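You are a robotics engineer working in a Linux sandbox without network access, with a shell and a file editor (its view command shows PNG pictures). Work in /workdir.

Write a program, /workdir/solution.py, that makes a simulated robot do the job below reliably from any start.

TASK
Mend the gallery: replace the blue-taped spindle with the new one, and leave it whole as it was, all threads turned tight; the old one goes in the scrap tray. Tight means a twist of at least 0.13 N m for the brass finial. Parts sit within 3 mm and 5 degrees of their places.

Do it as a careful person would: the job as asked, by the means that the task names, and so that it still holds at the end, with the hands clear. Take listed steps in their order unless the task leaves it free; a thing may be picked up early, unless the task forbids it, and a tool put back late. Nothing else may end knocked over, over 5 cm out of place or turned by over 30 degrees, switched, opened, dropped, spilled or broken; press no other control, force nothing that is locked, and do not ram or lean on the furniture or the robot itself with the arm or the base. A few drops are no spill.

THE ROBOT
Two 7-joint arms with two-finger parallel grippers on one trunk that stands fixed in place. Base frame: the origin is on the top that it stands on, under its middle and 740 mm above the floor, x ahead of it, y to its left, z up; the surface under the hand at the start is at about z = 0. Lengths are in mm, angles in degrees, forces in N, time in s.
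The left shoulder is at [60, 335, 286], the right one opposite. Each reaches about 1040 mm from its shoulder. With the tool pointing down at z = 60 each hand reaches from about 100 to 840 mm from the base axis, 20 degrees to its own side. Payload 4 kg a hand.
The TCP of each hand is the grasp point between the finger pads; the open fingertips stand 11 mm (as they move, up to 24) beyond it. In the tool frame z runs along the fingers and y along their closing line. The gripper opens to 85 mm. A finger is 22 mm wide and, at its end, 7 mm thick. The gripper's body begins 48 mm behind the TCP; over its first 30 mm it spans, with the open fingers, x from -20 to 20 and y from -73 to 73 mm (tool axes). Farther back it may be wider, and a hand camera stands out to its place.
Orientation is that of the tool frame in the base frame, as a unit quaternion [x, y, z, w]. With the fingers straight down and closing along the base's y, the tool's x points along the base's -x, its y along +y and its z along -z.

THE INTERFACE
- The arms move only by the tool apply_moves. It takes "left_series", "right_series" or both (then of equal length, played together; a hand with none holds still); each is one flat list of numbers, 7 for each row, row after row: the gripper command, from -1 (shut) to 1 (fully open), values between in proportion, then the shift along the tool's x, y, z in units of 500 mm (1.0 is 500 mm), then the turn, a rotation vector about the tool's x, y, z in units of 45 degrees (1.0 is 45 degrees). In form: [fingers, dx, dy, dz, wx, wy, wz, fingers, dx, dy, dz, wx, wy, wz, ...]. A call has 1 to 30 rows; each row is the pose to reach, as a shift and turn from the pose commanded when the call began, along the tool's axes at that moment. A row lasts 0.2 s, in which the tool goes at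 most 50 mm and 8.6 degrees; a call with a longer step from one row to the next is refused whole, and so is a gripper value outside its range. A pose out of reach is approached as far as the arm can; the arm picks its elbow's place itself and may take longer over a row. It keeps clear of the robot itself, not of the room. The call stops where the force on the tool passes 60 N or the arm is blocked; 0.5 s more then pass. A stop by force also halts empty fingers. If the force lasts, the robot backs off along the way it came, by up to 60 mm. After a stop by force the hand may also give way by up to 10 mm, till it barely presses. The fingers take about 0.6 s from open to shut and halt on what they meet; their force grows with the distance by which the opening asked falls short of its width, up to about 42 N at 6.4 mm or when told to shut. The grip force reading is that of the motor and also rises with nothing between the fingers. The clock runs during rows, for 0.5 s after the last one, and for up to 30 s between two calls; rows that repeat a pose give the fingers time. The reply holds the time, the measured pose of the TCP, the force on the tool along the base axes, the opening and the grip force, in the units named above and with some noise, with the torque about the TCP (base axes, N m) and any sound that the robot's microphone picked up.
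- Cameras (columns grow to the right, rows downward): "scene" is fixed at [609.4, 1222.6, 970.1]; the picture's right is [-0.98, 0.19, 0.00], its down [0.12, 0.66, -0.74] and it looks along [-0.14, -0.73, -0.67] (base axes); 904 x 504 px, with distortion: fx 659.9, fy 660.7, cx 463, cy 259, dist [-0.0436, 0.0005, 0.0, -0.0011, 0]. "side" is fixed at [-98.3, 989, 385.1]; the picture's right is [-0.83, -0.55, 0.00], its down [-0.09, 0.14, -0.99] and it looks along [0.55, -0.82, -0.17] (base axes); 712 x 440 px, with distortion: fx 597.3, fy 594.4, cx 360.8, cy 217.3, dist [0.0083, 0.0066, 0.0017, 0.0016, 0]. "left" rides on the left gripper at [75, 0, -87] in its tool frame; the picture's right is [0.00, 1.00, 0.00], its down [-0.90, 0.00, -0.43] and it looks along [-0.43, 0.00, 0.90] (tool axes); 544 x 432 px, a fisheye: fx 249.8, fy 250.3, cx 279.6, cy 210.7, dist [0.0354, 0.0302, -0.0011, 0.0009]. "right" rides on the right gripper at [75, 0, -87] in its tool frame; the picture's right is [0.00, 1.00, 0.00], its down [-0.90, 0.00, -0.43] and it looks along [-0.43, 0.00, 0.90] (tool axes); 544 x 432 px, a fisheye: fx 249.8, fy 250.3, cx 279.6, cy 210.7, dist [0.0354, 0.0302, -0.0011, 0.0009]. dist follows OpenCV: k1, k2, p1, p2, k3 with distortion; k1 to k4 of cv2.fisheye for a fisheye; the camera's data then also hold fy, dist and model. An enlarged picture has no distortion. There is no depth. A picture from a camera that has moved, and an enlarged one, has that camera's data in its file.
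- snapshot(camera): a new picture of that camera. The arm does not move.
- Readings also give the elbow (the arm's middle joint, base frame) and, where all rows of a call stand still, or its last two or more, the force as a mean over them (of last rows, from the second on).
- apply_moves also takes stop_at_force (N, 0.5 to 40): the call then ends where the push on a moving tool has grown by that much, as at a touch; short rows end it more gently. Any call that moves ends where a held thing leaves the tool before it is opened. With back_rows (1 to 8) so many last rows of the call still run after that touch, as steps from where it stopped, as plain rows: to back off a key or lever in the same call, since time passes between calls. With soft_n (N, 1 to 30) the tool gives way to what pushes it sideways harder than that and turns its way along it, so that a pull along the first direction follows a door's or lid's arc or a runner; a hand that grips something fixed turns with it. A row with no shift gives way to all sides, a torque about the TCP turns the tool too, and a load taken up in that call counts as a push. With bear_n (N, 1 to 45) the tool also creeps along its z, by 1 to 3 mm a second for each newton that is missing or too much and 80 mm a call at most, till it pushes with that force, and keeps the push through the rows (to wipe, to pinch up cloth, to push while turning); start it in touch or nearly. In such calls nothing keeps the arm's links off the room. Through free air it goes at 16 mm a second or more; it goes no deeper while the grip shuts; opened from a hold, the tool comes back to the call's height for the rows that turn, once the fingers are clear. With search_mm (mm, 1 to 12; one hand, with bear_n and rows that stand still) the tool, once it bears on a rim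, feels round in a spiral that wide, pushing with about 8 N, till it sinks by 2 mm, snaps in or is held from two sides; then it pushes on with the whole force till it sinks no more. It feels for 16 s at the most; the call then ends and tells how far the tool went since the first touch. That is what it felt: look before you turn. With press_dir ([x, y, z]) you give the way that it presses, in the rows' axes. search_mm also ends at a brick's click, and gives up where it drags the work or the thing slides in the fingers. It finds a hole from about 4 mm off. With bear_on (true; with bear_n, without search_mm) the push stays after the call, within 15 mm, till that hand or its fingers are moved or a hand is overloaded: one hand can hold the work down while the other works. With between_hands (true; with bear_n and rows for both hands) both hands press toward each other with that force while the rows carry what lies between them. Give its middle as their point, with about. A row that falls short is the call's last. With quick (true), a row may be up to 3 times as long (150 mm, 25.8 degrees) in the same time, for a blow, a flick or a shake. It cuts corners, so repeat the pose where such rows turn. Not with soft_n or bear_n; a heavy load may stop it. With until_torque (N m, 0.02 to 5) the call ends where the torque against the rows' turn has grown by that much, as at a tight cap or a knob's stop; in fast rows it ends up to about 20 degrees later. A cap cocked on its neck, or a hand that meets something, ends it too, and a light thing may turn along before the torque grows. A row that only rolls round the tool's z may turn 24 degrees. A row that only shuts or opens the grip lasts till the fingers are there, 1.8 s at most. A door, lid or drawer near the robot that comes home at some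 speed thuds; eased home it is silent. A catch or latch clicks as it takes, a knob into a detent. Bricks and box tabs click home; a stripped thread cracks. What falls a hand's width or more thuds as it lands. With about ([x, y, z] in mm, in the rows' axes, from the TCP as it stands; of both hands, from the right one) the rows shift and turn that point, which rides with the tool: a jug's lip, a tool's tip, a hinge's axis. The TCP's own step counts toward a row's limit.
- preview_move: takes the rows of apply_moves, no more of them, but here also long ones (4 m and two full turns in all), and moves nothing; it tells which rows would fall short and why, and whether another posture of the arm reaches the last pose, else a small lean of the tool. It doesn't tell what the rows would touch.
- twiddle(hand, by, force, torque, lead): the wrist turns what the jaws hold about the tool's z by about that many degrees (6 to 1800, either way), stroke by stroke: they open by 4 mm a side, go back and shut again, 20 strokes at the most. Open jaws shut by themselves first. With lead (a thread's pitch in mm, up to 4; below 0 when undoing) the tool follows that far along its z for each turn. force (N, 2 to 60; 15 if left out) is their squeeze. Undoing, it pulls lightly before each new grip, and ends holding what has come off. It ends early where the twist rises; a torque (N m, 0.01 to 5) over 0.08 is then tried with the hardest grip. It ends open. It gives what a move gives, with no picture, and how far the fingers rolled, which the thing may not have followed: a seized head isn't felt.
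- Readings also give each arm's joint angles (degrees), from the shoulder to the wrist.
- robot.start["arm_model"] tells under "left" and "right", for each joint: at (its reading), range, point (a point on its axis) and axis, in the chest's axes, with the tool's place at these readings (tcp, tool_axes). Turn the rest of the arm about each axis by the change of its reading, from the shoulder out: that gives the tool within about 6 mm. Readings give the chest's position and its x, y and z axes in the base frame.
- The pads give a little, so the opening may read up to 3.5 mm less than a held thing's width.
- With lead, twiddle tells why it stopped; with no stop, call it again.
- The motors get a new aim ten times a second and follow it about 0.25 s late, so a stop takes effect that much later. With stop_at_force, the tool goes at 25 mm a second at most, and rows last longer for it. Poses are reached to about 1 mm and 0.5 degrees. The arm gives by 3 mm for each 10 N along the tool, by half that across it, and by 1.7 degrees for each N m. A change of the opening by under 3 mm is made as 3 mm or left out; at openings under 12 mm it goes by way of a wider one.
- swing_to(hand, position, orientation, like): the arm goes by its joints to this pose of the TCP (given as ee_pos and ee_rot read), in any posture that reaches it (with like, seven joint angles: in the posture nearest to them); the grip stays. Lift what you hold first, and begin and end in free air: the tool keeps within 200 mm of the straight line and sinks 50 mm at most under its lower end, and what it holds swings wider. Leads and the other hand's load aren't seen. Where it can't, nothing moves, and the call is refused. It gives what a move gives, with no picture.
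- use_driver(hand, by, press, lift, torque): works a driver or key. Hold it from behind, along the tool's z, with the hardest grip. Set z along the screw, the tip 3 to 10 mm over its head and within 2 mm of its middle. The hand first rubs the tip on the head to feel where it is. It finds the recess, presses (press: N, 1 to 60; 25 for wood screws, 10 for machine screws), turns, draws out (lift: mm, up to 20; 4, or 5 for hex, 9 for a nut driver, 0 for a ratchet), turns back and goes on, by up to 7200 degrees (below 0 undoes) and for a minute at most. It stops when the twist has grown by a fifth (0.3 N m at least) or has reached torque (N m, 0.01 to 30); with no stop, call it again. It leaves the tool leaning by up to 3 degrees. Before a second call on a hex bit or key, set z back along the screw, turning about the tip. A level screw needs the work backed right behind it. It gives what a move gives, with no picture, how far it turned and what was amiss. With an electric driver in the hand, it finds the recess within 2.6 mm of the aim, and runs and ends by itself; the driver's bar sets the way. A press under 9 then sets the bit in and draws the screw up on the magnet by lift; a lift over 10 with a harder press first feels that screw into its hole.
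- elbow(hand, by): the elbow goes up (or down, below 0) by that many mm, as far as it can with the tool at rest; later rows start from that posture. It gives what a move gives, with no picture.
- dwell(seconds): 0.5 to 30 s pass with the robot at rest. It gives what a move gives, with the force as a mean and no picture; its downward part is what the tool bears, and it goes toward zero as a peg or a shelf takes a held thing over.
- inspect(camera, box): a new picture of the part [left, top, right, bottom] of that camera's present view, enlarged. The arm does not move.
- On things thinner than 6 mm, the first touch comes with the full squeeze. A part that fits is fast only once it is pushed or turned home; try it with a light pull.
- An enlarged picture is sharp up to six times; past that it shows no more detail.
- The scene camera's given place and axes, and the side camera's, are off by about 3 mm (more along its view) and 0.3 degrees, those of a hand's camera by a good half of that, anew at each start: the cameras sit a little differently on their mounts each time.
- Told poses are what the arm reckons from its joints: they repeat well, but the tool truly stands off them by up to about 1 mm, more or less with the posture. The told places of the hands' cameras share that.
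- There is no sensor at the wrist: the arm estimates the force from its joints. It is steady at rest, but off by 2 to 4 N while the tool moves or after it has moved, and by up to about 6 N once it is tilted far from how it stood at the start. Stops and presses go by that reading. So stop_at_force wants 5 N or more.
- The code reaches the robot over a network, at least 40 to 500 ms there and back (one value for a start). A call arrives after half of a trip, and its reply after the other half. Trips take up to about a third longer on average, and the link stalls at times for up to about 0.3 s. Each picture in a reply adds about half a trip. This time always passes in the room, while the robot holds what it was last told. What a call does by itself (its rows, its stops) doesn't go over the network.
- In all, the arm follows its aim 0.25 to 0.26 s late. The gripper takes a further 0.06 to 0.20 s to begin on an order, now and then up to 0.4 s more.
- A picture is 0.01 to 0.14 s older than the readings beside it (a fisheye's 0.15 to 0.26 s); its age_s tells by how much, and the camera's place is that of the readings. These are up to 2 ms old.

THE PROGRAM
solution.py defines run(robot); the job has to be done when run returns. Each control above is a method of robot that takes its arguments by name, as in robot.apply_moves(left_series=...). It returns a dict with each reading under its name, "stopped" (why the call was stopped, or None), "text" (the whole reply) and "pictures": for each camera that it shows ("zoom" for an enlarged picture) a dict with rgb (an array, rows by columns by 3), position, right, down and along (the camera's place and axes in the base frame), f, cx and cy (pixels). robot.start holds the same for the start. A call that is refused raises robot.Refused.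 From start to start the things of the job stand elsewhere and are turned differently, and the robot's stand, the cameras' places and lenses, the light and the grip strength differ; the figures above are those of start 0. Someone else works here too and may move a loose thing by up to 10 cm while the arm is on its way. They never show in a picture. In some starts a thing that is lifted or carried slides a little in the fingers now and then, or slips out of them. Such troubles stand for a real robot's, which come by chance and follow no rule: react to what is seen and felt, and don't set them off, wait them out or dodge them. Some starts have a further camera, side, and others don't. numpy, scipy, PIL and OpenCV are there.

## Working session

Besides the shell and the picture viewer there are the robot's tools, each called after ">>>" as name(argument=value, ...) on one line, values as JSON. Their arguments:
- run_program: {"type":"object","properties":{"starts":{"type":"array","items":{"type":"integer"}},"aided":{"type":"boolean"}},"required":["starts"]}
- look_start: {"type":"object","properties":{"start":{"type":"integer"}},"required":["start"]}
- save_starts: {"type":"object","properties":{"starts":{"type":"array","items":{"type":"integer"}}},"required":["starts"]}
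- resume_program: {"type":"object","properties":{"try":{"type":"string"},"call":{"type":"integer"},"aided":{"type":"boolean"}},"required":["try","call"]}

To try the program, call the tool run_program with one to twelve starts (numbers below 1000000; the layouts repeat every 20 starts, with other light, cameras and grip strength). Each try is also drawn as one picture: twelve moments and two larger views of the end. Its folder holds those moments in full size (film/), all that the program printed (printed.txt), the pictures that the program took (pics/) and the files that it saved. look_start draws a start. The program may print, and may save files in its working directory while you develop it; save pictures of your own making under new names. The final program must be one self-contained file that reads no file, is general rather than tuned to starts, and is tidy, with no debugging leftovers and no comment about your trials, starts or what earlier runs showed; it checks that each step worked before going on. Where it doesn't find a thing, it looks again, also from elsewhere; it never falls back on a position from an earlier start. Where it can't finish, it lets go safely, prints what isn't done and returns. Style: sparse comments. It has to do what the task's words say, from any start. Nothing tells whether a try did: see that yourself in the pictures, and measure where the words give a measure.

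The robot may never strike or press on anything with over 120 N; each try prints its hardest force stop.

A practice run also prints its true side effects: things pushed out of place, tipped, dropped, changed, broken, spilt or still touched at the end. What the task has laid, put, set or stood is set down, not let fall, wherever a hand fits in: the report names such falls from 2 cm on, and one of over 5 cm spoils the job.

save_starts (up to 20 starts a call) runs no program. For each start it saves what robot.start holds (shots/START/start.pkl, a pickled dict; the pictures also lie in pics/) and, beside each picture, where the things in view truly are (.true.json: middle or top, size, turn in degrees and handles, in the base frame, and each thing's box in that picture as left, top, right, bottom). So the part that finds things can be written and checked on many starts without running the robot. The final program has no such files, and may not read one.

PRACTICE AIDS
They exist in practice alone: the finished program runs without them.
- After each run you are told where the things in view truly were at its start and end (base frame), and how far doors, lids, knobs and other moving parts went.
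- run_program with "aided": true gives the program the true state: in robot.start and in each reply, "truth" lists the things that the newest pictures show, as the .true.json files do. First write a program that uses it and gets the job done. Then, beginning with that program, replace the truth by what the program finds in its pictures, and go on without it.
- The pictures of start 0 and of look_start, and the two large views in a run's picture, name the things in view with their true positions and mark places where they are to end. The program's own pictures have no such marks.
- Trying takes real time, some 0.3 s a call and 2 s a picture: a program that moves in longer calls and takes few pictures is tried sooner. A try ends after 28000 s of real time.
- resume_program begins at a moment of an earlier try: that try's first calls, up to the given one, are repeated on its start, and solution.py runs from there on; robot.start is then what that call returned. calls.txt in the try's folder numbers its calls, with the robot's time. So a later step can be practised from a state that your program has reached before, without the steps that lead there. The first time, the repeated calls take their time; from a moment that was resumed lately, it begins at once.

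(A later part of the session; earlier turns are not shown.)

```bash
cd /workdir && cat src/e_job.py src/z_debug.py mk.sh
```

```text
# ---------------------------------------------------------------- the job

Load = namedtuple('Load', 'name shape pose')
OVERHEAD = 240.0
FINIALS = {'far finial': POST_X, 'near finial': -POST_X}
FINIAL_GAP, RAIL_GAP, SPINDLE_GAP = 38.0, 46.0, 28.0
RAIL_GRIP, SPINDLE_GRIP = vec(8, 0, 23), 99.0
SEARCH = [0 * X, 0 * X] + [r * vec(math.cos(a), math.sin(a), 0) for r, count in ((1.2, 6), (2.4, 8))
                           for a in np.arange(count) * 2 * np.pi / count]


class Job:
    def __init__(self, robot):
        self.robot, self.arm = robot, Arm(robot, 'left')
        self.mount = np.zeros(6)
        self.lens = View(robot.start['pictures']['left'], self.mount)
        self.camera = compose(inverse(self.arm.pose), self.lens.told)
        self.spots, self.seated = {}, {}
        self.load = None

    # ---- looking

    def look(self):
        return View(self.robot.snapshot(camera='left')['pictures']['left'], self.mount)

    def zoom(self, point, radius):
        self.lens.told = compose(self.arm.pose, self.camera)
        middle = self.lens.remount(self.mount).project(point)
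        half = np.clip(radius / self.lens.pixel_size(point), 45, 200)
        middle = np.clip(middle, half, np.array(self.lens.rgb.shape[1::-1]) - half)
        reply = self.robot.inspect(camera='left', box=[int(v) for v in (*(middle - half), *(middle + half))])
        return View(reply['pictures']['zoom'], self.mount)

    def look_from(self, p, yaw, gap=None):
        self.arm.travel(Pose(p, down(yaw)), OVERHEAD, gap)
        return self.look()

    def measure(self, views, shape, guess, give, reach, least, name):
        pose, share = fit(views, shape, sweep(views, shape, guess, reach), give, prior=guess)
        if share < least:
            raise Trouble(f'the {name} is not where it should be')
        return pose

    def on_gallery(self, x, y=0.0, z=0.0):
        return compose(self.gallery, upright((x, y, z)))

    @property
    def yaw(self):
        return azimuth(self.gallery.R[:, 0])

    def find_gallery(self):
        for x, y, z, yaw in ((380, 350, 350, 90), (400, 280, 380, 0), (380, 420, 400, 90), (380, 220, 400, 90)):
            view = self.look_from(vec(x, y, z), yaw, 85)
            self.grey = grey_of(view)
            self.gallery = gallery_in(view, self.grey)
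            if self.gallery:
                return
        raise Trouble('the gallery was not found')

    def calibrate(self):
        """Find the camera's true mount, and the finials, from views all round."""
        ends = [self.on_gallery(x, z=RAIL_TOP).p for x in (-POST_X, POST_X)]
        wide = [self.look_from(self.on_gallery(20, y, 290).p, self.yaw + yaw)
                for y, yaw in ((-70, -90), (0, 0), (70, 90))]
        sights = [(view, k) for view in wide for k in (0, 1)]
        for yaw in (135, 45, -45, -135):
            self.arm.go(Pose(ends[1] + 80 * UP, down(yaw)))
            sights.append((self.zoom(ends[1] + BALL, 24), 1))

        def misfit(values):
            spots = [vec(*values[6:8], RAIL_TOP), vec(*values[8:], RAIL_TOP)]
            parts = [values[:3] / 3, values[3:6] / 0.4, [(np.linalg.norm(spots[1] - spots[0]) - 2 * POST_X) / 0.3]]
            for view, k, pixel in marks:
                off = view.remount(values[:6]).project(spots[k] + BALL) - pixel
                parts.append(np.arcsinh(off * view.pixel_size(spots[k]) / 0.25))
            return np.concatenate(parts)

        for reach in (8, 2):
            marks = []
            for view, k in sights:
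                guess = sweep([view.remount(self.mount)], FINIAL, upright(ends[k]), reach)
                pose, share = fit([view], FINIAL, guess, (3, 3, 0, 0, 0, 0))
                if share > 0.45:
                    marks.append((view, k, view.project(pose.p + BALL)))
            if len(marks) < 6:
                raise Trouble('the finials could not be measured')
            values = least_squares(misfit, [*self.mount, *ends[0][:2], *ends[1][:2]]).x
            self.mount, ends = values[:6], [vec(*values[6:8], RAIL_TOP), vec(*values[8:], RAIL_TOP)]
        self.gallery = frame_between(*ends)
        self.wide = [view.remount(self.mount) for view in wide]

    def find_taped_slot(self):
        for side in (-1, 1):
            view = self.look_from(self.on_gallery(20, 110 * side, 240).p, self.yaw + 90 * side)
            tape = material(view, self.grey, 'tape')
            blue = [view.sample(view.project(np.array([self.on_gallery(x, z=z).p for z in range(50, 104, 2)])),
                                tape).sum() for x in SLOTS]
            if max(blue) > 2 and max(blue) > 3 * sorted(blue)[-2]:
                self.slot = SLOTS[int(np.argmax(blue))]
                return
        raise Trouble('no blue tape was seen')

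    def beside_gallery(self, points):
        x, y, _ = np.moveaxis((points - self.gallery.p) @ self.gallery.R, -1, 0)
        return np.hypot(np.maximum(np.abs(x) - 150, 0), np.maximum(np.abs(y) - 32, 0))

    def spare_in(self, views):
        for spot in standing_spindles(views, self.grey, BLOCK_FOOT):
            if self.beside_gallery(spot) > 10:
                guess = sweep(views, SPINDLE, upright(at_height(spot, BLOCK_FOOT)), 8)
                pose, share = fit(views, SPINDLE, guess, (4, 4, 0, 0, 0, 0), reach=2)
                if share > 0.4:
                    return pose
        return None

    def find_spare(self):
        for x, y, yaw in ((170, -20, 90), (140, -60, 0), (170, 40, -90), (60, -140, 90), (260, -20, 90)):
            spare = self.spare_in([self.look_from(self.on_gallery(x, y, 320).p, self.yaw + yaw)])
            if spare:
                return spare
        raise Trouble('the new spindle was not found')

    def find_tray(self):
        for x, y, yaw in ((280, -30, 90), (260, 20, 0), (280, -100, 90), (150, 0, 90)):
            tray = tray_in(self.look_from(self.on_gallery(x, y, 330).p, self.yaw + yaw), self.grey)
            if tray:
                return tray
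        raise Trouble('the scrap tray was not found')

    def measure_ends(self, shape, guess, offsets, z, radius, name):
        """Measure a long thing by its two ends; the far one, seen from straight above, sets its place."""
        ends = []
        for x, offset in zip((-POST_X, POST_X), offsets):
            end, part = compose(guess, upright((x, 0, z))).p, compose(guess, upright(offset))
            pose = self.measure([self.zoom(end, radius)], shape, part, (3, 3, 0, 0, 0, 0), 5, 0.45, name)
            ends.append(end + pose.p - part.p)
        way = unit(ends[1] - ends[0])
        return upright(at_height(ends[1] - POST_X * way, guess.p[2]), azimuth(way))

    def measure_posts(self):
        self.arm.travel(Pose(self.on_gallery(RAIL_GRIP[0], z=225).p, down(self.yaw)), 215, 85)
        tops = [(x, 0, POST_TOP) for x in (-POST_X, POST_X)]
        self.gallery = self.measure_ends(POST, self.gallery, tops, POST_TOP + 10, 24, 'post')

    def footprint(self, name):
        return np.outer(np.arange(-120, 121, 10) if name == 'rail' else [0], self.gallery.R[:, 0])

    def choose_spot(self, name, views):
        """Bare bench for a part, on the robot's side of the gallery and with room for the hand."""
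        def grid(xs, ys):
            return np.array([self.on_gallery(x, y).p for x in xs for y in ys])

        def apart(points, others):
            return np.linalg.norm((points[:, :, None] - others)[..., :2], axis=-1).min((1, 2))

        table = np.median(views[0].sample(views[0].project(grid(range(-80, 81, 10), range(-200, -79, 10)))), 0)
        spots = grid(range(-100, 151, 5), range(-230, -89, 5))
        feet = spots[:, None] + self.footprint(name)
        good = PLAN.at(clearance_in(views, table), feet).min(1) > 30
        good &= [self.arm.has_room(Pose(spot + 25 * UP, down(0)), 2) for spot in spots]
        spare = self.spare_in(views)
        if spare:
            good &= (apart(feet, spare.p[None]) > 62) & (apart(spots[:, None], spare.p[None]) > 88)
        for other, spot in self.spots.items():
            if other != name:
                good &= apart(feet, spot + self.footprint(other)) > 54
        if not good.any():
            return None
        wish = self.on_gallery(0, -160).p if name == 'rail' else self.on_gallery(0.3 * FINIALS.get(name, 0), -98).p
        return min(spots[good], key=lambda spot: np.linalg.norm(spot - wish))

    def free_spot(self, name):
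        views = []
        for x, y, yaw in ((30, -110, -90), (30, -150, 0), (0, -190, 90)):
            views.append(self.look_from(self.on_gallery(x, y, 290).p, self.yaw + yaw))
            spot = self.choose_spot(name, views)
            if spot is not None:
                self.spots[name] = spot
                return spot
        raise Trouble(f'there is no free place on the bench for the {name}')

    # ---- handling

    def take(self, name, shape, pose, width):
        self.arm.take(width, name)
        self.load = Load(name, shape, compose(inverse(self.arm.pose), pose))

    def load_pose(self):
        return compose(self.arm.pose, self.load.pose)

    def tool_for(self, goal, R=None):
        """The pose of the tool that puts the held part at `goal`; a turned part may face any way."""
        if self.load.shape is RAIL_FRONT:
            return compose(goal, inverse(self.load.pose))
        R = self.arm.aim.R if R is None else R
        R = Rotation.align_vectors([goal.R[:, 2]], [R @ self.load.pose.R[:, 2]])[0].as_matrix() @ R
        return Pose(goal.p - R @ self.load.pose.p, R)

    def check_load(self, shape=None, give=None):
        """See how the held part lies in the fingers now. Returns how far it has moved in them."""
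        guess, shape = self.load_pose(), shape or self.load.shape
        if self.load.shape is RAIL_FRONT:
            view = self.zoom(compose(guess, upright((POST_X - 20, 0, 14))).p, 36)
            give = give or (3, 0.5, 1, 0.1, 2, 0.5)
        else:
            view = self.zoom(guess.p + guess.R[:, 2] * shape.length * 0.5, 30)
            give = (2, 2, 2, 3, 3, 0)
        pose = self.measure([view], shape, guess, give, 5, 0.4, self.load.name)
        self.load = self.load._replace(pose=compose(inverse(self.arm.pose), pose))
        return np.linalg.norm(pose.p - guess.p)

    def proud(self, goal):
        return self.load_pose().p[2] - goal.p[2]

    def let_go(self, gap):
        self.load = None
        self.arm.release(gap)
        self.arm.go(self.arm.aim.p - 45 * self.arm.aim.R[:, 2], step=15)

    def reach_in(self, tool, gap, name):
        """Come down the last stretch along the fingers, feeling for anything in the way."""
        self.arm.go(Pose(tool.p - 32 * tool.R[:, 2], tool.R), gap=gap)
        if self.arm.go(tool.p, step=5, stop_at_force=10):
            raise Trouble(f'something is in the way to the {name}')
        self.arm.settle(tool, slack=0.7)

    def set_down(self, spot, yaw, gap):
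        goal = upright(spot, self.yaw)
        self.arm.travel(self.tool_for(upright(spot + 45 * UP, self.yaw), down(yaw)), OVERHEAD)
        self.check_load()
        self.arm.go(self.tool_for(upright(spot + 8 * UP, self.yaw)))
        if not self.arm.feel(-14 * UP) or abs(self.proud(goal)) > 5:
            raise Trouble(f'the {self.load.name} did not come down on the bench')
        self.let_go(gap)

    def seat(self, locate, lead_in, slack):
        """Lower the held turned part into its place; where it stands proud, look again and feel round."""
        hover = self.arm.aim
        for shift in SEARCH:
            goal = locate()
            self.check_load()
            self.arm.settle(self.tool_for(upright(goal.p + shift + (lead_in + 3) * UP)), self.load.pose.p[None])
            self.arm.feel(-(lead_in + 8) * UP)
            if self.proud(goal) < slack:
                return goal
            self.arm.go(self.arm.aim.p + 10 * UP, hover)
        raise Trouble(f'the {self.load.name} does not go into its place')

    # ---- finials

    def post_plan(self, name):
        """A finial's place, half the roll that keeps the camera off the arm's column, and the grip's height."""
        foot = self.on_gallery(FINIALS[name], z=RAIL_TOP).p
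        half = 135 if np.linalg.norm((foot - self.arm.shoulder)[:2]) > 230 else 105
        return foot, half, 40.0 if self.arm.has_room(Pose(foot + 40 * UP, down(0))) else 45.0

    def over_ball(self, foot, height, yaw):
        """The grip on a finial, leaning away from the shoulder where the arm needs it."""
        outward = np.cross(UP, unit(at_height(foot - self.arm.shoulder, 0)))
        for lean in np.arange(0, 8, 0.25):
            R = spin(outward * lean) @ down(yaw)
            tool = Pose(foot + BALL - (height - BALL[2]) * R[:, 2], R)
            if self.arm.has_room(tool):
                break
        return tool

    def measure_on_post(self, guess):
        """A finial's foot, height included, from two opposite sides."""
        views = []
        for yaw in (90, -90):
            self.arm.travel(Pose(at_height(guess, RAIL_TOP + 82), down(yaw)), 215, FINIAL_GAP)
            views.append(self.zoom(guess + BALL, 24))
        return self.measure(views, FINIAL, upright(guess), (3, 3, 3, 0, 0, 0), 5, 0.5, 'finial').p

    def turn_finial(self, name, foot, by):
        """Turn a finial stroke by stroke, following its thread; clockwise above zero."""
        _, half, height = self.post_plan(name)
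        count = math.ceil(abs(by) / (2 * half))
        for k in range(count):
            start = self.over_ball(foot - UP * PITCH * by * k / count / 360, height, math.copysign(half, by))
            firm = by < 0 and k == 0
            self.arm.stroke(start, by / count, 0 if firm else 20, FINIAL_GAP, (-0.7 if by > 0 else 0.3) * UP)

    def unscrew(self, name):
        foot, half, height = self.post_plan(name)
        for _ in range(4):
            foot = self.measure_on_post(foot)
            seated = self.seated.setdefault(name, foot[2])
            left = (THREAD_TURNS - (foot[2] - seated) / PITCH) * 360
            self.reach_in(self.over_ball(foot, height, -half), FINIAL_GAP, name)
            if left < 150:
                self.turn_finial(name, foot, -2 * half)
                self.take(name, FINIAL, upright(at_height(foot, RAIL_TOP + THREAD_TURNS * PITCH)), 26)
                self.arm.go(self.arm.aim.p + 12 * UP, step=4)
                return
            self.turn_finial(name, foot, 10 - left)
            self.let_go(FINIAL_GAP)
            foot = at_height(foot, seated + THREAD_TURNS * PITCH)
        raise Trouble(f'the {name} does not come loose')

    def park_finial(self, name):
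        self.set_down(self.free_spot(name), self.yaw - 90, FINIAL_GAP)

    def pick_finial(self, name):
        guess, R = self.spots[name], down(self.yaw - 90)
        self.arm.travel(Pose(guess + 80 * UP, R), OVERHEAD, FINIAL_GAP)
        foot = self.measure([self.zoom(guess + BALL, 26)], FINIAL, upright(guess), (3, 3, 0, 0, 0, 0), 8, 0.55, name)
        self.reach_in(Pose(foot.p + self.post_plan(name)[2] * UP, R), FINIAL_GAP, name)
        self.take(name, FINIAL, foot, 26)

    def start_finial(self, name):
        """Set the held finial on its stud and give it the first stroke."""
        foot, half, _ = self.post_plan(name)

        def locate():
            post = upright(at_height(foot, POST_TOP))
            post = self.measure([self.zoom(post.p + 18 * UP, 16)], STUD_END, post, (2, 2, 0, 0, 0, 0), 4, 0.5, 'stud')
            return upright(at_height(post.p, RAIL_TOP + THREAD_TURNS * PITCH))

        self.arm.travel(self.tool_for(upright(foot + 46 * UP), down(half)), OVERHEAD)
        goal = self.seat(locate, STUD_TOP - RAIL_TOP - THREAD_TURNS * PITCH, 1.5)
        self.load, self.arm.load_width = None, None
        pushed = Pose(self.arm.aim.p - 1.2 * UP, self.arm.aim.R)
        self.arm.play([(0, pushed)] + self.arm.roll_rows(pushed, 2 * half, 0))
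        return goal.p - UP * PITCH * 2 * half / 360

    def tighten(self, name, foot):
        """Short strokes with the hardest grip; the pads slip before the thread can strip."""
        start = self.over_ball(at_height(foot, RAIL_TOP), self.post_plan(name)[2], 20)
        self.arm.stroke(start, 40, FINIAL_GAP, FINIAL_GAP, 0 * UP)
        idle = self.arm.reading('moment')[2]
        for _ in range(5):
            self.arm.stroke(start, 40, 0, FINIAL_GAP, 0 * UP)
            if self.arm.reading('moment')[2] - idle > 0.2:
                return True
        return False

    def screw_on(self, name):
        foot = self.start_finial(name)
        left = (foot[2] - RAIL_TOP) / PITCH * 360
        for _ in range(4):
            self.turn_finial(name, foot, max(left - 5, 0))
            felt = self.tighten(name, foot)
            self.let_go(FINIAL_GAP)
            foot = self.measure_on_post(at_height(foot, RAIL_TOP))
            left = (foot[2] - self.seated[name]) / PITCH * 360
            if felt and left < 130:
                return
            self.reach_in(self.over_ball(foot, self.post_plan(name)[2], 0), FINIAL_GAP, name)
        self.let_go(FINIAL_GAP)
        raise Trouble(f'the {name} does not come tight')

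    # ---- rail

    def take_rail(self, guess):
        self.arm.travel(compose(guess, Pose(RAIL_GRIP + 85 * UP, down(0))), 215, 85)
        rail = self.measure_ends(RAIL, guess, [(0, 0, 0)] * 2, 14, 40, 'rail')
        self.reach_in(compose(rail, Pose(RAIL_GRIP, down(0))), RAIL_GAP, 'rail')
        self.take('rail', RAIL_FRONT, rail, 30)
        if self.arm.go(self.arm.aim.p + 32 * UP, step=5, stop_at_force=15):
            raise Trouble('the rail does not come free')

    def lift_rail(self):
        self.free_spot('rail')
        self.take_rail(self.on_gallery(0, z=POST_TOP))

    def park_rail(self):
        self.set_down(self.spots['rail'], self.yaw, RAIL_GAP)

    def pick_rail(self):
        self.measure_posts()
        self.take_rail(upright(self.spots['rail'], self.yaw))

    def fit_rail(self):
        """A rail that lands on a stud tips in the fingers; it is then laid down and taken anew."""
        home, level = self.on_gallery(0, z=POST_TOP), (3, 0.1, 0, 0, 0, 0)
        self.arm.travel(self.tool_for(self.on_gallery(0, -90, STUD_TOP + 25)), 190)
        self.check_load()
        self.arm.go(self.tool_for(self.on_gallery(0, 0, STUD_TOP + 25)))
        self.check_load(RAIL_HOLE, level)
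        holes = np.array([compose(self.load.pose, upright(x * X)).p for x in (-POST_X, POST_X)])
        self.arm.settle(self.tool_for(self.on_gallery(0, 0, STUD_TOP + 4)), holes)
        if not self.arm.feel(-10 * UP) and self.check_load(RAIL_HOLE, level) < 0.45:
            self.arm.feel(-22 * UP, 8)
            if self.proud(home) < 3:
                self.let_go(RAIL_GAP)
                return
        self.arm.go(at_height(self.arm.aim.p, STUD_TOP + 45), step=5)
        self.park_rail()
        raise Trouble('the rail does not go onto its studs')

    # ---- spindles

    def pull_old_spindle(self):
        self.measure_posts()
        old, R = self.on_gallery(self.slot, z=SPINDLE_FOOT), down(self.yaw + 90, 55)
        self.arm.travel(Pose(old.p + 92 * UP - 69 * R[:, 2], R), 215, SPINDLE_GAP)
        view = self.zoom(old.p + 60 * UP, 60)
        old = self.measure([view], SPINDLE, old, (1, 0.3, 0, 0, 0, 0), 2, 0.3, 'old spindle')
        self.reach_in(Pose(old.p + 92 * UP - 14 * R[:, 2], R), SPINDLE_GAP, 'old spindle')
        self.take('old spindle', SPINDLE, old, 15)
        self.arm.go(self.arm.aim.p + 20 * UP, step=5)
        self.arm.go(at_height(self.arm.aim.p, 270))

    def scrap(self):
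        tray = self.find_tray()
        R = down(azimuth(tray.R[:, 0]) % 180 - 180, -35)
        spot = tray.p - 26 * unit(at_height(R[:, 0], 0)) - 14 * R[:, 2]
        self.arm.travel(Pose(spot + 110 * UP, R), 280)
        self.measure([self.look()], TRAY, tray, (2, 2, 0, 0, 0, 1), 4, 0.2, 'scrap tray')
        self.arm.go(spot + 30 * UP)
        self.arm.feel(-25 * UP)
        self.let_go(SPINDLE_GAP)
        self.look_from(at_height(tray.p, 200), heading(R))

    def pull_spare(self):
        guess, R = self.find_spare(), down(self.yaw + 90)
        self.arm.travel(Pose(guess.p + 150 * UP, R), OVERHEAD, SPINDLE_GAP + 10)
        view = self.zoom(guess.p + 65 * UP, 36)
        spare = self.measure([view], SPINDLE, guess, (4, 4, 0, 1, 1, 0), 6, 0.5, 'new spindle')
        self.reach_in(Pose(spare.p + SPINDLE_GRIP * spare.R[:, 2], R), SPINDLE_GAP, 'new spindle')
        self.take('new spindle', SPINDLE, spare, 15)
        self.arm.go(self.arm.aim.p + 20 * UP, step=5)

    def fit_spare(self):
        mouth = self.on_gallery(self.slot, z=BASE_TOP)

        def locate():
            socket = self.measure([self.zoom(mouth.p, 16)], SOCKET, mouth, (2, 2, 0, 0, 0, 0), 3, 0.6, 'socket')
            return upright(socket.p - TENON * UP)

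        self.arm.travel(self.tool_for(upright(mouth.p + 45 * UP)), 280)
        goal = self.seat(locate, TENON, 3.5)
        self.let_go(SPINDLE_GAP)
        self.measure([self.zoom(goal.p + 63 * UP, 36)], SPINDLE, goal, (1, 1, 1, 2, 2, 0), 2, 0.5, 'new spindle')

    # ---- the whole

    def make_room(self):
        other = Arm(self.robot, 'right')
        other.go(at_height(other.aim.p, 400), Pose(vec(340, -300, 400), down(135)))

    def back_off(self):
        if not self.load:
            self.arm.release(max(self.arm.gap, self.arm.width + 12))
        self.arm.go(at_height(self.arm.aim.p, max(self.arm.aim.p[2], OVERHEAD)), step=20)

    def move(self, fetch, deliver, *args):
        """Fetch a part and deliver it, beginning again after a setback."""
        for tries_left in range(4, -1, -1):
            try:
                if not self.load:
                    fetch(*args)
                deliver(*args)
                return
            except Lost:
                raise
            except Trouble as trouble:
                print('again:', trouble)
                self.back_off()
                if not tries_left:
                    raise

    def mend(self):
        self.make_room()
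        self.find_gallery()
        self.find_taped_slot()
        self.calibrate()
        spot = self.choose_spot('rail', self.wide)
        if spot is not None:
            self.spots['rail'] = spot
        for name in FINIALS:
            self.move(self.unscrew, self.park_finial, name)
        self.move(self.lift_rail, self.park_rail)
        self.move(self.pull_old_spindle, self.scrap)
        self.move(self.pull_spare, self.fit_spare)
        self.move(self.pick_rail, self.fit_rail)
        for name in FINIALS:
            self.move(self.pick_finial, self.screw_on, name)
        self.look_from(self.on_gallery(60, 0, 330).p, 90, 85)


def run(robot):
    Job(robot).mend()

# ======== debugging wrapper (not part of the final program)
import pickle, traceback, inspect as _ins
_LOG=open('dbg.txt','w'); _FITS=[]; _T=[0]; _N=[0]
def _say(*a): print(*a,file=_LOG,flush=True)
def _who():
    return '/'.join(f.function for f in _ins.stack()[2:8][::-1] if f.function not in('mend','run','_run','<module>','measure','go','play','_play','_fit','travel','attempt','<lambda>') and f.filename==_who.__code__.co_filename)
_fit0=fit
def _fit(views,shape,pose,give,reach=1.5,prior=None):
    r=_fit0(views,shape,pose,give,reach,prior); w=_who(); pr=prior or pose
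    name=[k for k,v in globals().items() if v is shape][0]
    _say('  FIT',len(_FITS),w,name,r[0].p.round(2),'d',(r[0].p-pr.p).round(2),'rot',rotvec(r[0].R@pr.R.T).round(2),'share %.2f'%r[1])
    _FITS.append(dict(who=w,shape=name,pics=[v.lens['_n'] for v in views],eyes=[(v.eye,v.axes) for v in views],pose=tuple(r[0]),guess=tuple(pose),prior=tuple(pr),give=give,share=r[1]))
    return r
fit=_fit
_play0=Arm.play
def _play(self,steps,**o):
    try: return _play0(self,steps,**o)
    finally:
        P=self.pose; r=self.reply
        _say('#%d'%_N[0],r.get('t'),_who(),P.p,'e',(P.p-self.aim.p).round(1),'yaw %.1f'%heading(P.R),np.degrees(P.R[:2,2]).round(1),'F',r[self.side+'_force'],'Mz',r[self.side+'_moment'][2],'w',self.width,r[self.side+'_grasp_force'],'j4',r[self.side+'_joint angles'][3],(r['stopped'] or '')[:150],*[l for l in r['text'].split('\n') if 'sound' in l or 'short' in l])
Arm.play=_play
class _Spy:
    def __init__(s,r): s._r=r; s.start=r.start; s.Refused=r.Refused; s.pics=[]
    def __getattr__(s,k):
        f=getattr(s._r,k)
        def g(**kw):
            r=f(**kw); _N[0]+=1
            for p in (r.get('pictures') or {}).values():
                p['_n']=len(s.pics); s.pics.append(dict(p,rgb=cv2.imencode('.png',p['rgb'])[1],who=_who(),call=_N[0]))
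                _say('#%d'%_N[0],'PIC',p['_n'],k,_who(),*[(t['name'][:9],t.get('centre'),t['yaw'],t.get('tilt')) for t in r.get('truth') or [] if any(n in t['name'] for n in('finial','spindle','rail','base'))])
            if k=='twiddle': _say('#%d'%_N[0],'TWIDDLE',kw,[l for l in r['text'].split('\n') if not l.startswith(('right_','chest','left_e','left_j'))])
            return r
        return g
_run=run
def run(robot):
    spy=_Spy(robot)
    try: _run(spy)
    except Exception as e:
        _say(traceback.format_exc()); print('EXC',repr(e)[:200],[f.name for f in traceback.extract_tb(e.__traceback__)][3:])
        if isinstance(e,Lost):
            J=_JOB[0]; J.load=None; J.arm.go(at_height(J.arm.aim.p,330))
            for x,y,yaw in ((40,-60,90),(40,-60,-90),(200,-40,0)): J.look_from(J.on_gallery(x,y,330).p,yaw,85)
    finally: pickle.dump(dict(pics=spy.pics,fits=_FITS),open('dbg.pkl','wb'))

_JOB=[]; _init0=Job.__init__
def _init(self,r): _JOB.append(self); _init0(self,r)
Job.__init__=_init
cd /workdir; cat src/[a-e]_*.py > clean.py; cat clean.py src/z_debug.py > solution.py; python3 -c "import ast;ast.parse(open('solution.py').read())"; wc -l clean.py
```

```bash
cd /workdir && sh mk.sh && python3 -m pyflakes clean.py 2>&1 | head; nproc
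```

```text
1003 clean.py
python3.13: No module named pyflakes
2
```

>>> run_program(starts=[20,21,22,23,25,27,28,29], aided=true)

```text
start 20: the program ran to its end; ended at 688 s after 246 calls; force stops 0; side effects: none; picture: runs/019_start20/film.png
truly, at the start (base frame, mm): spindle middle [416.0, 390.0, 76.0], turned -180.0 degrees; spindle middle [372.0, 390.0, 76.0], turned -180.0 degrees; spindle middle [522.0, 302.0, 67.0], turned 144.0 degrees; spindle middle [284.0, 390.0, 76.0], turned -180.0 degrees; top rail middle [350.0, 390.0, 128.0], turned 180.0 degrees; brass finial middle [462.0, 390.0, 155.0], turned -180.0 degrees; brass finial middle [238.0, 390.0, 155.0], turned -180.0 degrees; blue-taped spindle middle [328.0, 390.0, 76.0], turned -180.0 degrees; scrap tray top [668.0, 390.0, 4.0], turned -179.0 degrees; broad diamond middle [375.0, 78.0, 10.0], turned -86.0 degrees; broad diamond middle [470.0, 30.0, 10.0], turned -99.0 degrees; broad diamond middle [280.0, 30.0, 10.0], turned -82.0 degrees; broad diamond middle [470.0, 125.0, 10.0], turned -83.0 degrees; broad diamond middle [280.0, 125.0, 10.0], turned -96.0 degrees; parquetry leaflet middle [639.0, 10.0, 133.0], turned -90.0 degrees; ten-sided frame middle [335.0, -150.0, 12.0], turned -90.0 degrees
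truly, at the end (base frame, mm): spindle middle [415.0, 389.0, 76.0], turned 179.0 degrees; spindle middle [371.0, 390.0, 76.0], turned 180.0 degrees; spindle middle [327.0, 390.0, 76.0], turned 143.0 degrees; spindle middle [283.0, 390.0, 76.0], turned -180.0 degrees; top rail middle [349.0, 389.0, 128.0], turned 180.0 degrees; brass finial middle [461.0, 389.0, 155.0], turned 57.0 degrees; brass finial middle [237.0, 391.0, 155.0], turned 154.0 degrees; blue-taped spindle middle [672.0, 376.0, 12.0], turned 1.0 degrees; scrap tray top [668.0, 390.0, 4.0], turned -179.0 degrees; gallery base middle [349.0, 390.0, 77.0], turned 180.0 degrees; spindle block middle [522.0, 302.0, 11.0], turned 144.0 degrees; slim diamond middle [375.0, -378.0, 10.0], turned -86.0 degrees; slim diamond middle [470.0, -330.0, 10.0], turned -99.0 degrees; scrap tray middle [668.0, 390.0, 18.0], turned -179.0 degrees; ten-sided frame middle [335.0, -150.0, 12.0], turned -90.0 degrees; broad diamond middle [470.0, 125.0, 10.0], turned -83.0 degrees

start 21: the program ran to its end; ended at 465 s after 188 calls; force stops 0; side effects: none; picture: runs/019_start21/film.png
truly, at the start (base frame, mm): spindle middle [416.0, 290.0, 76.0], turned -180.0 degrees; spindle middle [372.0, 290.0, 76.0], turned -180.0 degrees; spindle middle [483.0, 214.0, 67.0], turned -159.0 degrees; spindle middle [284.0, 290.0, 76.0], turned -180.0 degrees; top rail middle [350.0, 290.0, 128.0], turned 180.0 degrees; brass finial middle [462.0, 290.0, 155.0], turned -180.0 degrees; brass finial middle [238.0, 290.0, 155.0], turned -180.0 degrees; blue-taped spindle middle [328.0, 290.0, 76.0], turned -180.0 degrees; scrap tray top [666.0, 295.0, 4.0], turned 177.0 degrees; broad diamond middle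 [375.0, -22.0, 10.0], turned -86.0 degrees; broad diamond middle [470.0, 25.0, 10.0], turned -83.0 degrees; broad diamond middle [280.0, 25.0, 10.0], turned -96.0 degrees; broad diamond middle [470.0, -70.0, 10.0], turned -99.0 degrees; broad diamond middle [280.0, -70.0, 10.0], turned -82.0 degrees; parquetry leaflet middle [639.0, -90.0, 133.0], turned -90.0 degrees; spindle block middle [483.0, 214.0, 11.0], turned -159.0 degrees
truly, at the end (base frame, mm): spindle middle [417.0, 291.0, 76.0], turned -180.0 degrees; spindle middle [373.0, 290.0, 76.0], turned -179.0 degrees; spindle middle [328.0, 290.0, 76.0], turned -160.0 degrees; spindle middle [285.0, 289.0, 76.0], turned -179.0 degrees; top rail middle [255.0, 143.0, 7.0], turned 180.0 degrees; brass finial middle [386.0, 191.0, 20.0], turned -142.0 degrees; brass finial middle [315.0, 191.0, 20.0], turned -177.0 degrees; blue-taped spindle middle [664.0, 282.0, 12.0], turned -2.0 degrees; scrap tray top [666.0, 295.0, 4.0], turned 177.0 degrees; gallery base middle [351.0, 290.0, 77.0], turned -180.0 degrees; broad diamond middle [280.0, 25.0, 10.0], turned -96.0 degrees; spindle block middle [483.0, 214.0, 11.0], turned -159.0 degrees; broad diamond middle [375.0, -22.0, 10.0], turned -86.0 degrees; broad diamond middle [470.0, 25.0, 10.0], turned -83.0 degrees; broad diamond middle [280.0, -70.0, 10.0], turned -82.0 degrees; broad diamond middle [470.0, -70.0, 10.0], turned -99.0 degrees
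again: something is in the way to the rail
again: the rail is not where it should be
again: the rail is not where it should be
again: the rail is not where it should be
again: the rail is not where it should be
EXC Trouble('the rail is not where it should be') ['move', 'pick_rail', 'take_rail', 'measure_ends', 'measure']

start 22: the program ran to its end; ended at 756 s after 253 calls; force stops 0; side effects: none; picture: runs/019_start22/film.png
truly, at the start (base frame, mm): spindle middle [366.0, 440.0, 76.0], turned -180.0 degrees; spindle middle [322.0, 440.0, 76.0], turned -180.0 degrees; spindle middle [399.0, 353.0, 67.0], turned 148.0 degrees; spindle middle [234.0, 440.0, 76.0], turned -180.0 degrees; top rail middle [300.0, 440.0, 128.0], turned 180.0 degrees; brass finial middle [412.0, 440.0, 155.0], turned -180.0 degrees; brass finial middle [188.0, 440.0, 155.0], turned -180.0 degrees; blue-taped spindle middle [278.0, 440.0, 76.0], turned -180.0 degrees; scrap tray top [619.0, 380.0, 4.0], turned -176.0 degrees; broad diamond middle [420.0, 80.0, 10.0], turned -99.0 degrees; parquetry leaflet middle [589.0, 60.0, 133.0], turned -90.0 degrees; broad diamond middle [325.0, 128.0, 10.0], turned -86.0 degrees; broad diamond middle [420.0, 175.0, 10.0], turned -83.0 degrees; broad diamond middle [230.0, 80.0, 10.0], turned -82.0 degrees; ten-sided frame middle [285.0, -100.0, 12.0], turned -90.0 degrees; broad diamond middle [230.0, 175.0, 10.0], turned -96.0 degrees
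truly, at the end (base frame, mm): spindle middle [365.0, 439.0, 76.0], turned 180.0 degrees; spindle middle [321.0, 440.0, 76.0], turned 180.0 degrees; spindle middle [277.0, 440.0, 76.0], turned 147.0 degrees; spindle middle [233.0, 441.0, 76.0], turned -180.0 degrees; top rail middle [298.0, 440.0, 128.0], turned 179.0 degrees; brass finial middle [411.0, 439.0, 155.0], turned 41.0 degrees; brass finial middle [187.0, 441.0, 155.0], turned -5.0 degrees; blue-taped spindle middle [623.0, 370.0, 12.0], turned 5.0 degrees; scrap tray top [619.0, 380.0, 4.0], turned -176.0 degrees; gallery base middle [299.0, 440.0, 77.0], turned 180.0 degrees; spindle block middle [399.0, 353.0, 11.0], turned 148.0 degrees; slim diamond middle [325.0, -328.0, 10.0], turned -86.0 degrees; slim diamond middle [420.0, -280.0, 10.0], turned -99.0 degrees; drawer back middle [395.0, -515.0, 68.0], turned 0.0 degrees; slim diamond middle [420.0, -375.0, 10.0], turned -83.0 degrees; carton leaflet middle [581.0, -395.0, 133.0], turned 90.0 degrees

start 23: the program ran to its end; ended at 94 s after 49 calls; force stops 0; side effects: none; picture: runs/019_start23/film.png
truly, at the start (base frame, mm): spindle middle [416.0, 290.0, 76.0], turned -180.0 degrees; spindle middle [372.0, 290.0, 76.0], turned -180.0 degrees; spindle middle [566.0, 259.0, 67.0], turned -160.0 degrees; spindle middle [284.0, 290.0, 76.0], turned -180.0 degrees; top rail middle [350.0, 290.0, 128.0], turned 180.0 degrees; brass finial middle [462.0, 290.0, 155.0], turned -180.0 degrees; brass finial middle [238.0, 290.0, 155.0], turned -180.0 degrees; blue-taped spindle middle [328.0, 290.0, 76.0], turned -180.0 degrees; scrap tray top [687.0, 262.0, 4.0], turned -180.0 degrees; broad diamond middle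 [470.0, 25.0, 10.0], turned -83.0 degrees; gallery base middle [350.0, 290.0, 77.0], turned -180.0 degrees; broad diamond middle [375.0, -22.0, 10.0], turned -86.0 degrees; parquetry leaflet middle [639.0, -90.0, 133.0], turned -90.0 degrees; broad diamond middle [470.0, -70.0, 10.0], turned -99.0 degrees; broad diamond middle [280.0, 25.0, 10.0], turned -96.0 degrees; spindle block middle [566.0, 259.0, 11.0], turned -160.0 degrees
truly, at the end (base frame, mm): spindle middle [416.0, 290.0, 76.0], turned -180.0 degrees; spindle middle [372.0, 290.0, 76.0], turned -180.0 degrees; spindle middle [566.0, 259.0, 67.0], turned -160.0 degrees; spindle middle [284.0, 290.0, 76.0], turned -180.0 degrees; top rail middle [350.0, 290.0, 128.0], turned 180.0 degrees; brass finial middle [462.0, 290.0, 155.0], turned -180.0 degrees; brass finial middle [238.0, 290.0, 155.0], turned -180.0 degrees; blue-taped spindle middle [328.0, 290.0, 76.0], turned -180.0 degrees; scrap tray top [687.0, 262.0, 4.0], turned -180.0 degrees; gallery base middle [350.0, 290.0, 77.0], turned -180.0 degrees; spindle block middle [566.0, 259.0, 11.0], turned -160.0 degrees; broad diamond middle [280.0, 25.0, 10.0], turned -96.0 degrees; ten-sided frame middle [335.0, -250.0, 12.0], turned -90.0 degrees; broad diamond middle [470.0, 25.0, 10.0], turned -83.0 degrees; broad diamond middle [375.0, -22.0, 10.0], turned -86.0 degrees; slim diamond middle [375.0, -478.0, 10.0], turned -86.0 degrees
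again: the finial is not where it should be
again: the finial is not where it should be
again: the finial is not where it should be
again: the finial is not where it should be
again: the finial is not where it should be
EXC Trouble('the finial is not where it should be') ['move', 'unscrew', 'measure_on_post', 'measure']

start 25: the program ran to its end; ended at 300 s after 93 calls; force stops 0; side effects: none; picture: runs/019_start25/film.png
truly, at the start (base frame, mm): spindle middle [366.0, 290.0, 76.0], turned -180.0 degrees; spindle middle [322.0, 290.0, 76.0], turned -180.0 degrees; spindle middle [511.0, 226.0, 67.0], turned 168.0 degrees; spindle middle [234.0, 290.0, 76.0], turned -180.0 degrees; top rail middle [300.0, 290.0, 128.0], turned 180.0 degrees; brass finial middle [412.0, 290.0, 155.0], turned -180.0 degrees; brass finial middle [188.0, 290.0, 155.0], turned -180.0 degrees; blue-taped spindle middle [278.0, 290.0, 76.0], turned -180.0 degrees; scrap tray top [621.0, 266.0, 4.0], turned -178.0 degrees; broad diamond middle [420.0, 25.0, 10.0], turned -83.0 degrees; broad diamond middle [325.0, -22.0, 10.0], turned -86.0 degrees; broad diamond middle [420.0, -70.0, 10.0], turned -99.0 degrees; broad diamond middle [230.0, 25.0, 10.0], turned -96.0 degrees; parquetry leaflet middle [589.0, -90.0, 133.0], turned -90.0 degrees; broad diamond middle [230.0, -70.0, 10.0], turned -82.0 degrees; spindle block middle [511.0, 226.0, 11.0], turned 168.0 degrees
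truly, at the end (base frame, mm): spindle middle [366.0, 290.0, 76.0], turned -180.0 degrees; spindle middle [322.0, 290.0, 76.0], turned -180.0 degrees; spindle middle [511.0, 226.0, 67.0], turned 168.0 degrees; spindle middle [234.0, 289.0, 76.0], turned -180.0 degrees; top rail middle [300.0, 290.0, 128.0], turned -180.0 degrees; brass finial middle [335.0, 189.0, 20.0], turned -143.0 degrees; brass finial middle [292.0, 213.0, 20.0], turned -118.0 degrees; blue-taped spindle middle [278.0, 290.0, 76.0], turned -180.0 degrees; scrap tray top [621.0, 266.0, 4.0], turned -178.0 degrees; spindle block middle [511.0, 226.0, 11.0], turned 168.0 degrees; scrap tray middle [621.0, 266.0, 18.0], turned -178.0 degrees; gallery base middle [300.0, 290.0, 77.0], turned -180.0 degrees; ten-sided frame middle [285.0, -250.0, 12.0], turned -90.0 degrees; broad diamond middle [420.0, 25.0, 10.0], turned -83.0 degrees; slim diamond middle [420.0, -430.0, 10.0], turned -99.0 degrees; parquetry leaflet middle [589.0, -90.0, 133.0], turned -90.0 degrees
EXC Lost('a part slipped out of the fingers') ['move', 'park_finial', 'free_spot', 'look_from', 'travel', 'go', '_play', 'play']

start 27: the program ran to its end; ended at 230 s after 92 calls; force stops 0; side effects: none; picture: runs/019_start27/film.png
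truly, at the start (base frame, mm): spindle middle [366.0, 390.0, 76.0], turned -180.0 degrees; spindle middle [322.0, 390.0, 76.0], turned -180.0 degrees; spindle middle [438.0, 305.0, 67.0], turned -180.0 degrees; spindle middle [234.0, 390.0, 76.0], turned -180.0 degrees; top rail middle [300.0, 390.0, 128.0], turned 180.0 degrees; brass finial middle [412.0, 390.0, 155.0], turned -180.0 degrees; brass finial middle [188.0, 390.0, 155.0], turned -180.0 degrees; blue-taped spindle middle [278.0, 390.0, 76.0], turned -180.0 degrees; scrap tray top [627.0, 374.0, 4.0], turned -176.0 degrees; broad diamond middle [325.0, 78.0, 10.0], turned -86.0 degrees; broad diamond middle [420.0, 30.0, 10.0], turned -99.0 degrees; broad diamond middle [420.0, 125.0, 10.0], turned -83.0 degrees; parquetry leaflet middle [589.0, 10.0, 133.0], turned -90.0 degrees; gallery base middle [300.0, 390.0, 77.0], turned -180.0 degrees; broad diamond middle [230.0, 30.0, 10.0], turned -82.0 degrees; broad diamond middle [230.0, 125.0, 10.0], turned -96.0 degrees
truly, at the end (base frame, mm): spindle middle [366.0, 390.0, 76.0], turned 180.0 degrees; spindle middle [322.0, 390.0, 76.0], turned 180.0 degrees; spindle middle [438.0, 305.0, 67.0], turned -180.0 degrees; spindle middle [234.0, 391.0, 76.0], turned 180.0 degrees; top rail middle [300.0, 390.0, 128.0], turned 180.0 degrees; brass finial middle [412.0, 390.0, 161.0], turned 69.0 degrees; brass finial middle [188.0, 390.0, 155.0], turned 180.0 degrees; blue-taped spindle middle [278.0, 390.0, 76.0], turned 180.0 degrees; scrap tray top [627.0, 374.0, 4.0], turned -176.0 degrees; gallery base middle [300.0, 390.0, 77.0], turned 180.0 degrees; spindle block middle [438.0, 305.0, 11.0], turned -180.0 degrees; scrap tray middle [627.0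, 374.0, 18.0], turned -176.0 degrees; broad diamond middle [420.0, 125.0, 10.0], turned -83.0 degrees; broad diamond middle [230.0, 125.0, 10.0], turned -96.0 degrees; broad diamond middle [325.0, 78.0, 10.0], turned -86.0 degrees; slim diamond middle [325.0, -378.0, 10.0], turned -86.0 degrees
again: the far finial does not come loose
again: the finial is not where it should be
again: the finial is not where it should be
again: the finial is not where it should be
again: the finial is not where it should be
EXC Trouble('the finial is not where it should be') ['move', 'unscrew', 'measure_on_post', 'measure']

start 28: the program ran to its end; ended at 718 s after 247 calls; force stops 0; side effects: none; picture: runs/019_start28/film.png
truly, at the start (base frame, mm): spindle middle [366.0, 290.0, 76.0], turned -180.0 degrees; spindle middle [322.0, 290.0, 76.0], turned -180.0 degrees; spindle middle [504.0, 334.0, 67.0], turned -171.0 degrees; spindle middle [234.0, 290.0, 76.0], turned -180.0 degrees; top rail middle [300.0, 290.0, 128.0], turned 180.0 degrees; brass finial middle [412.0, 290.0, 155.0], turned -180.0 degrees; brass finial middle [188.0, 290.0, 155.0], turned -180.0 degrees; blue-taped spindle middle [278.0, 290.0, 76.0], turned -180.0 degrees; scrap tray top [616.0, 227.0, 4.0], turned 178.0 degrees; broad diamond middle [420.0, 25.0, 10.0], turned -83.0 degrees; broad diamond middle [325.0, -22.0, 10.0], turned -86.0 degrees; parquetry leaflet middle [589.0, -90.0, 133.0], turned -90.0 degrees; broad diamond middle [420.0, -70.0, 10.0], turned -99.0 degrees; broad diamond middle [230.0, 25.0, 10.0], turned -96.0 degrees; broad diamond middle [230.0, -70.0, 10.0], turned -82.0 degrees; gallery base middle [300.0, 290.0, 77.0], turned -180.0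 degrees
truly, at the end (base frame, mm): spindle middle [367.0, 290.0, 76.0], turned 179.0 degrees; spindle middle [323.0, 290.0, 76.0], turned 179.0 degrees; spindle middle [279.0, 290.0, 76.0], turned -172.0 degrees; spindle middle [235.0, 291.0, 76.0], turned 179.0 degrees; top rail middle [301.0, 290.0, 128.0], turned 179.0 degrees; brass finial middle [413.0, 289.0, 155.0], turned 51.0 degrees; brass finial middle [189.0, 291.0, 155.0], turned -9.0 degrees; blue-taped spindle middle [617.0, 208.0, 12.0], turned 0.0 degrees; scrap tray top [617.0, 227.0, 4.0], turned 178.0 degrees; gallery base middle [301.0, 290.0, 77.0], turned 180.0 degrees; spindle block middle [504.0, 334.0, 11.0], turned -171.0 degrees; ten-sided frame middle [285.0, -250.0, 12.0], turned -90.0 degrees; scrap tray middle [617.0, 227.0, 18.0], turned 178.0 degrees; slim diamond middle [420.0, -430.0, 10.0], turned -99.0 degrees; broad diamond middle [420.0, 25.0, 10.0], turned -83.0 degrees; slim diamond middle [325.0, -478.0, 10.0], turned -86.0 degrees

start 29: the program ran to its end; ended at 252 s after 95 calls; force stops 0; side effects: none; picture: runs/019_start29/film.png
truly, at the start (base frame, mm): spindle middle [366.0, 340.0, 76.0], turned -180.0 degrees; spindle middle [322.0, 340.0, 76.0], turned -180.0 degrees; spindle middle [401.0, 253.0, 67.0], turned 152.0 degrees; spindle middle [234.0, 340.0, 76.0], turned -180.0 degrees; top rail middle [300.0, 340.0, 128.0], turned 180.0 degrees; brass finial middle [412.0, 340.0, 155.0], turned -180.0 degrees; brass finial middle [188.0, 340.0, 155.0], turned -180.0 degrees; blue-taped spindle middle [278.0, 340.0, 76.0], turned -180.0 degrees; scrap tray top [626.0, 312.0, 4.0], turned -178.0 degrees; broad diamond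 middle [325.0, 28.0, 10.0], turned -86.0 degrees; broad diamond middle [420.0, -20.0, 10.0], turned -99.0 degrees; parquetry leaflet middle [589.0, -40.0, 133.0], turned -90.0 degrees; broad diamond middle [420.0, 75.0, 10.0], turned -83.0 degrees; gallery base middle [300.0, 340.0, 77.0], turned -180.0 degrees; broad diamond middle [230.0, -20.0, 10.0], turned -82.0 degrees; broad diamond middle [230.0, 75.0, 10.0], turned -96.0 degrees
truly, at the end (base frame, mm): spindle middle [365.0, 339.0, 76.0], turned -180.0 degrees; spindle middle [321.0, 339.0, 76.0], turned -180.0 degrees; spindle middle [401.0, 253.0, 67.0], turned 152.0 degrees; spindle middle [233.0, 339.0, 76.0], turned -180.0 degrees; top rail middle [299.0, 339.0, 128.0], turned -180.0 degrees; brass finial middle [315.0, 235.0, 20.0], turned -144.0 degrees; brass finial middle [187.0, 339.0, 155.0], turned -180.0 degrees; blue-taped spindle middle [277.0, 339.0, 76.0], turned -180.0 degrees; scrap tray top [626.0, 312.0, 4.0], turned -178.0 degrees; gallery base middle [299.0, 339.0, 77.0], turned -180.0 degrees; spindle block middle [401.0, 253.0, 11.0], turned 152.0 degrees; broad diamond middle [230.0, 75.0, 10.0], turned -96.0 degrees; broad diamond middle [325.0, 28.0, 10.0], turned -86.0 degrees; slim diamond middle [420.0, -380.0, 10.0], turned -99.0 degrees; ten-sided frame middle [285.0, -200.0, 12.0], turned -90.0 degrees; broad diamond middle [420.0, 75.0, 10.0], turned -83.0 degrees
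again: something is in the way to the near finial
again: something is in the way to the near finial
again: something is in the way to the near finial
again: something is in the way to the near finial
again: something is in the way to the near finial
EXC Trouble('something is in the way to the near finial') ['move', 'unscrew', 'reach_in']
```

```bash
cd /workdir; for s in 25; do tail -n 30 runs/019_start$s/dbg.txt | cut -c1-420; done
```

```text
    ~~~~~~~^^^^^^^
  File "solution.py", line 821, in park_finial
    self.set_down(self.free_spot(name), self.yaw - 90, FINIAL_GAP)
                  ~~~~~~~~~~~~~~^^^^^^
  File "solution.py", line 694, in free_spot
    views.append(self.look_from(self.on_gallery(x, y, 290).p, self.yaw + yaw))
                 ~~~~~~~~~~~~~~^^^^^^^^^^^^^^^^^^^^^^^^^^^^^^^^^^^^^^^^^^^^^^
  File "solution.py", line 554, in look_from
    self.arm.travel(Pose(p, down(yaw)), OVERHEAD, gap)
    ~~~~~~~~~~~~~~~^^^^^^^^^^^^^^^^^^^^^^^^^^^^^^^^^^^
  File "solution.py", line 476, in travel
    self.go(*way, *[pose] * bool(z > pose.p[2]), gap=gap)
    ~~~~~~~^^^^^^^^^^^^^^^^^^^^^^^^^^^^^^^^^^^^^^^^^^^^^^
  File "solution.py", line 469, in go
    return self.play(steps + steps[-1:] * (not options), **options)
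           ~~~~~~~~~^^^^^^^^^^^^^^^^^^^^^^^^^^^^^^^^^^^^^^^^^^^^^^^
  File "solution.py", line 1021, in _play
    try: return _play0(self,steps,**o)
                ~~~~~~^^^^^^^^^^^^^^^^
  File "solution.py", line 446, in play
    raise Lost('a part slipped out of the fingers')
<run_path>.Lost: a part slipped out of the fingers

#87 286.0  [297.1 205.2 330. ] e [-0.1  0.1  0. ] yaw -45.2 [-0.1  0. ] F [-1.1, 1.0, -2.6] Mz -0.15 w 0.0 30.8 j4 105.9 
#88 290.3 look_from [340.3 229.9 329.8] e [ 0.6 -0.  -0.2] yaw 89.8 [-0.2  0. ] F [-1.6, -0.2, -1.3] Mz -0.07 w 85.2 0.0 j4 102.3 
#89 PIC 19 snapshot look_from/look ('spindle', [366.0, 290.0, 76.0], -180.0, 0) ('spindle', [322.0, 290.0, 76.0], -180.0, 0) ('spindle', [511.0, 226.0, 67.0], 168.0, 0) ('spindle', [234.0, 289.0, 76.0], -180.0, 0) ('top rail', [300.0, 290.0, 128.0], -180.0, 0) ('brass fin', [335.0, 189.0, 20.0], -143.0, 0) ('brass fin', [292.0, 213.0, 20.0], -118.0, 0) ('blue-tape', [278.0, 290.0, 76.0], -180.0, 0) ('gallery b', [300
#90 295.9 look_from [339.8 229.9 329.6] e [ 0.1 -0.  -0.4] yaw -90.0 [0.2 0. ] F [-2.5, -0.5, -1.6] Mz 0.05 w 85.2 0.2 j4 102.3 
#91 PIC 20 snapshot look_from/look ('spindle', [366.0, 290.0, 76.0], -180.0, 0) ('spindle', [322.0, 290.0, 76.0], -180.0, 0) ('spindle', [511.0, 226.0, 67.0], 168.0, 0) ('spindle', [234.0, 289.0, 76.0], -180.0, 0) ('top rail', [300.0, 290.0, 128.0], -180.0, 0) ('brass fin', [335.0, 189.0, 20.0], -143.0, 0) ('brass fin', [292.0, 213.0, 20.0], -118.0, 0) ('blue-tape', [278.0, 290.0, 76.0], -180.0, 0) ('gallery b', [300
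#92 299.4 look_from [499.8 249.6 329.4] e [ 0.2 -0.5 -0.6] yaw -0.2 [0.1 0.2] F [-1.3, 0.3, -1.7] Mz 0.0 w 85.2 0.2 j4 78.0 
#93 PIC 21 snapshot look_from/look ('spindle', [366.0, 290.0, 76.0], -180.0, 0) ('spindle', [322.0, 290.0, 76.0], -180.0, 0) ('spindle', [511.0, 226.0, 67.0], 168.0, 0) ('spindle', [234.0, 289.0, 76.0], -180.0, 0) ('top rail', [300.0, 290.0, 128.0], -180.0, 0) ('brass fin', [335.0, 189.0, 20.0], -143.0, 0) ('brass fin', [292.0, 213.0, 20.0], -118.0, 0) ('blue-tape', [278.0, 290.0, 76.0], -180.0, 0) ('spindle b', [511
```

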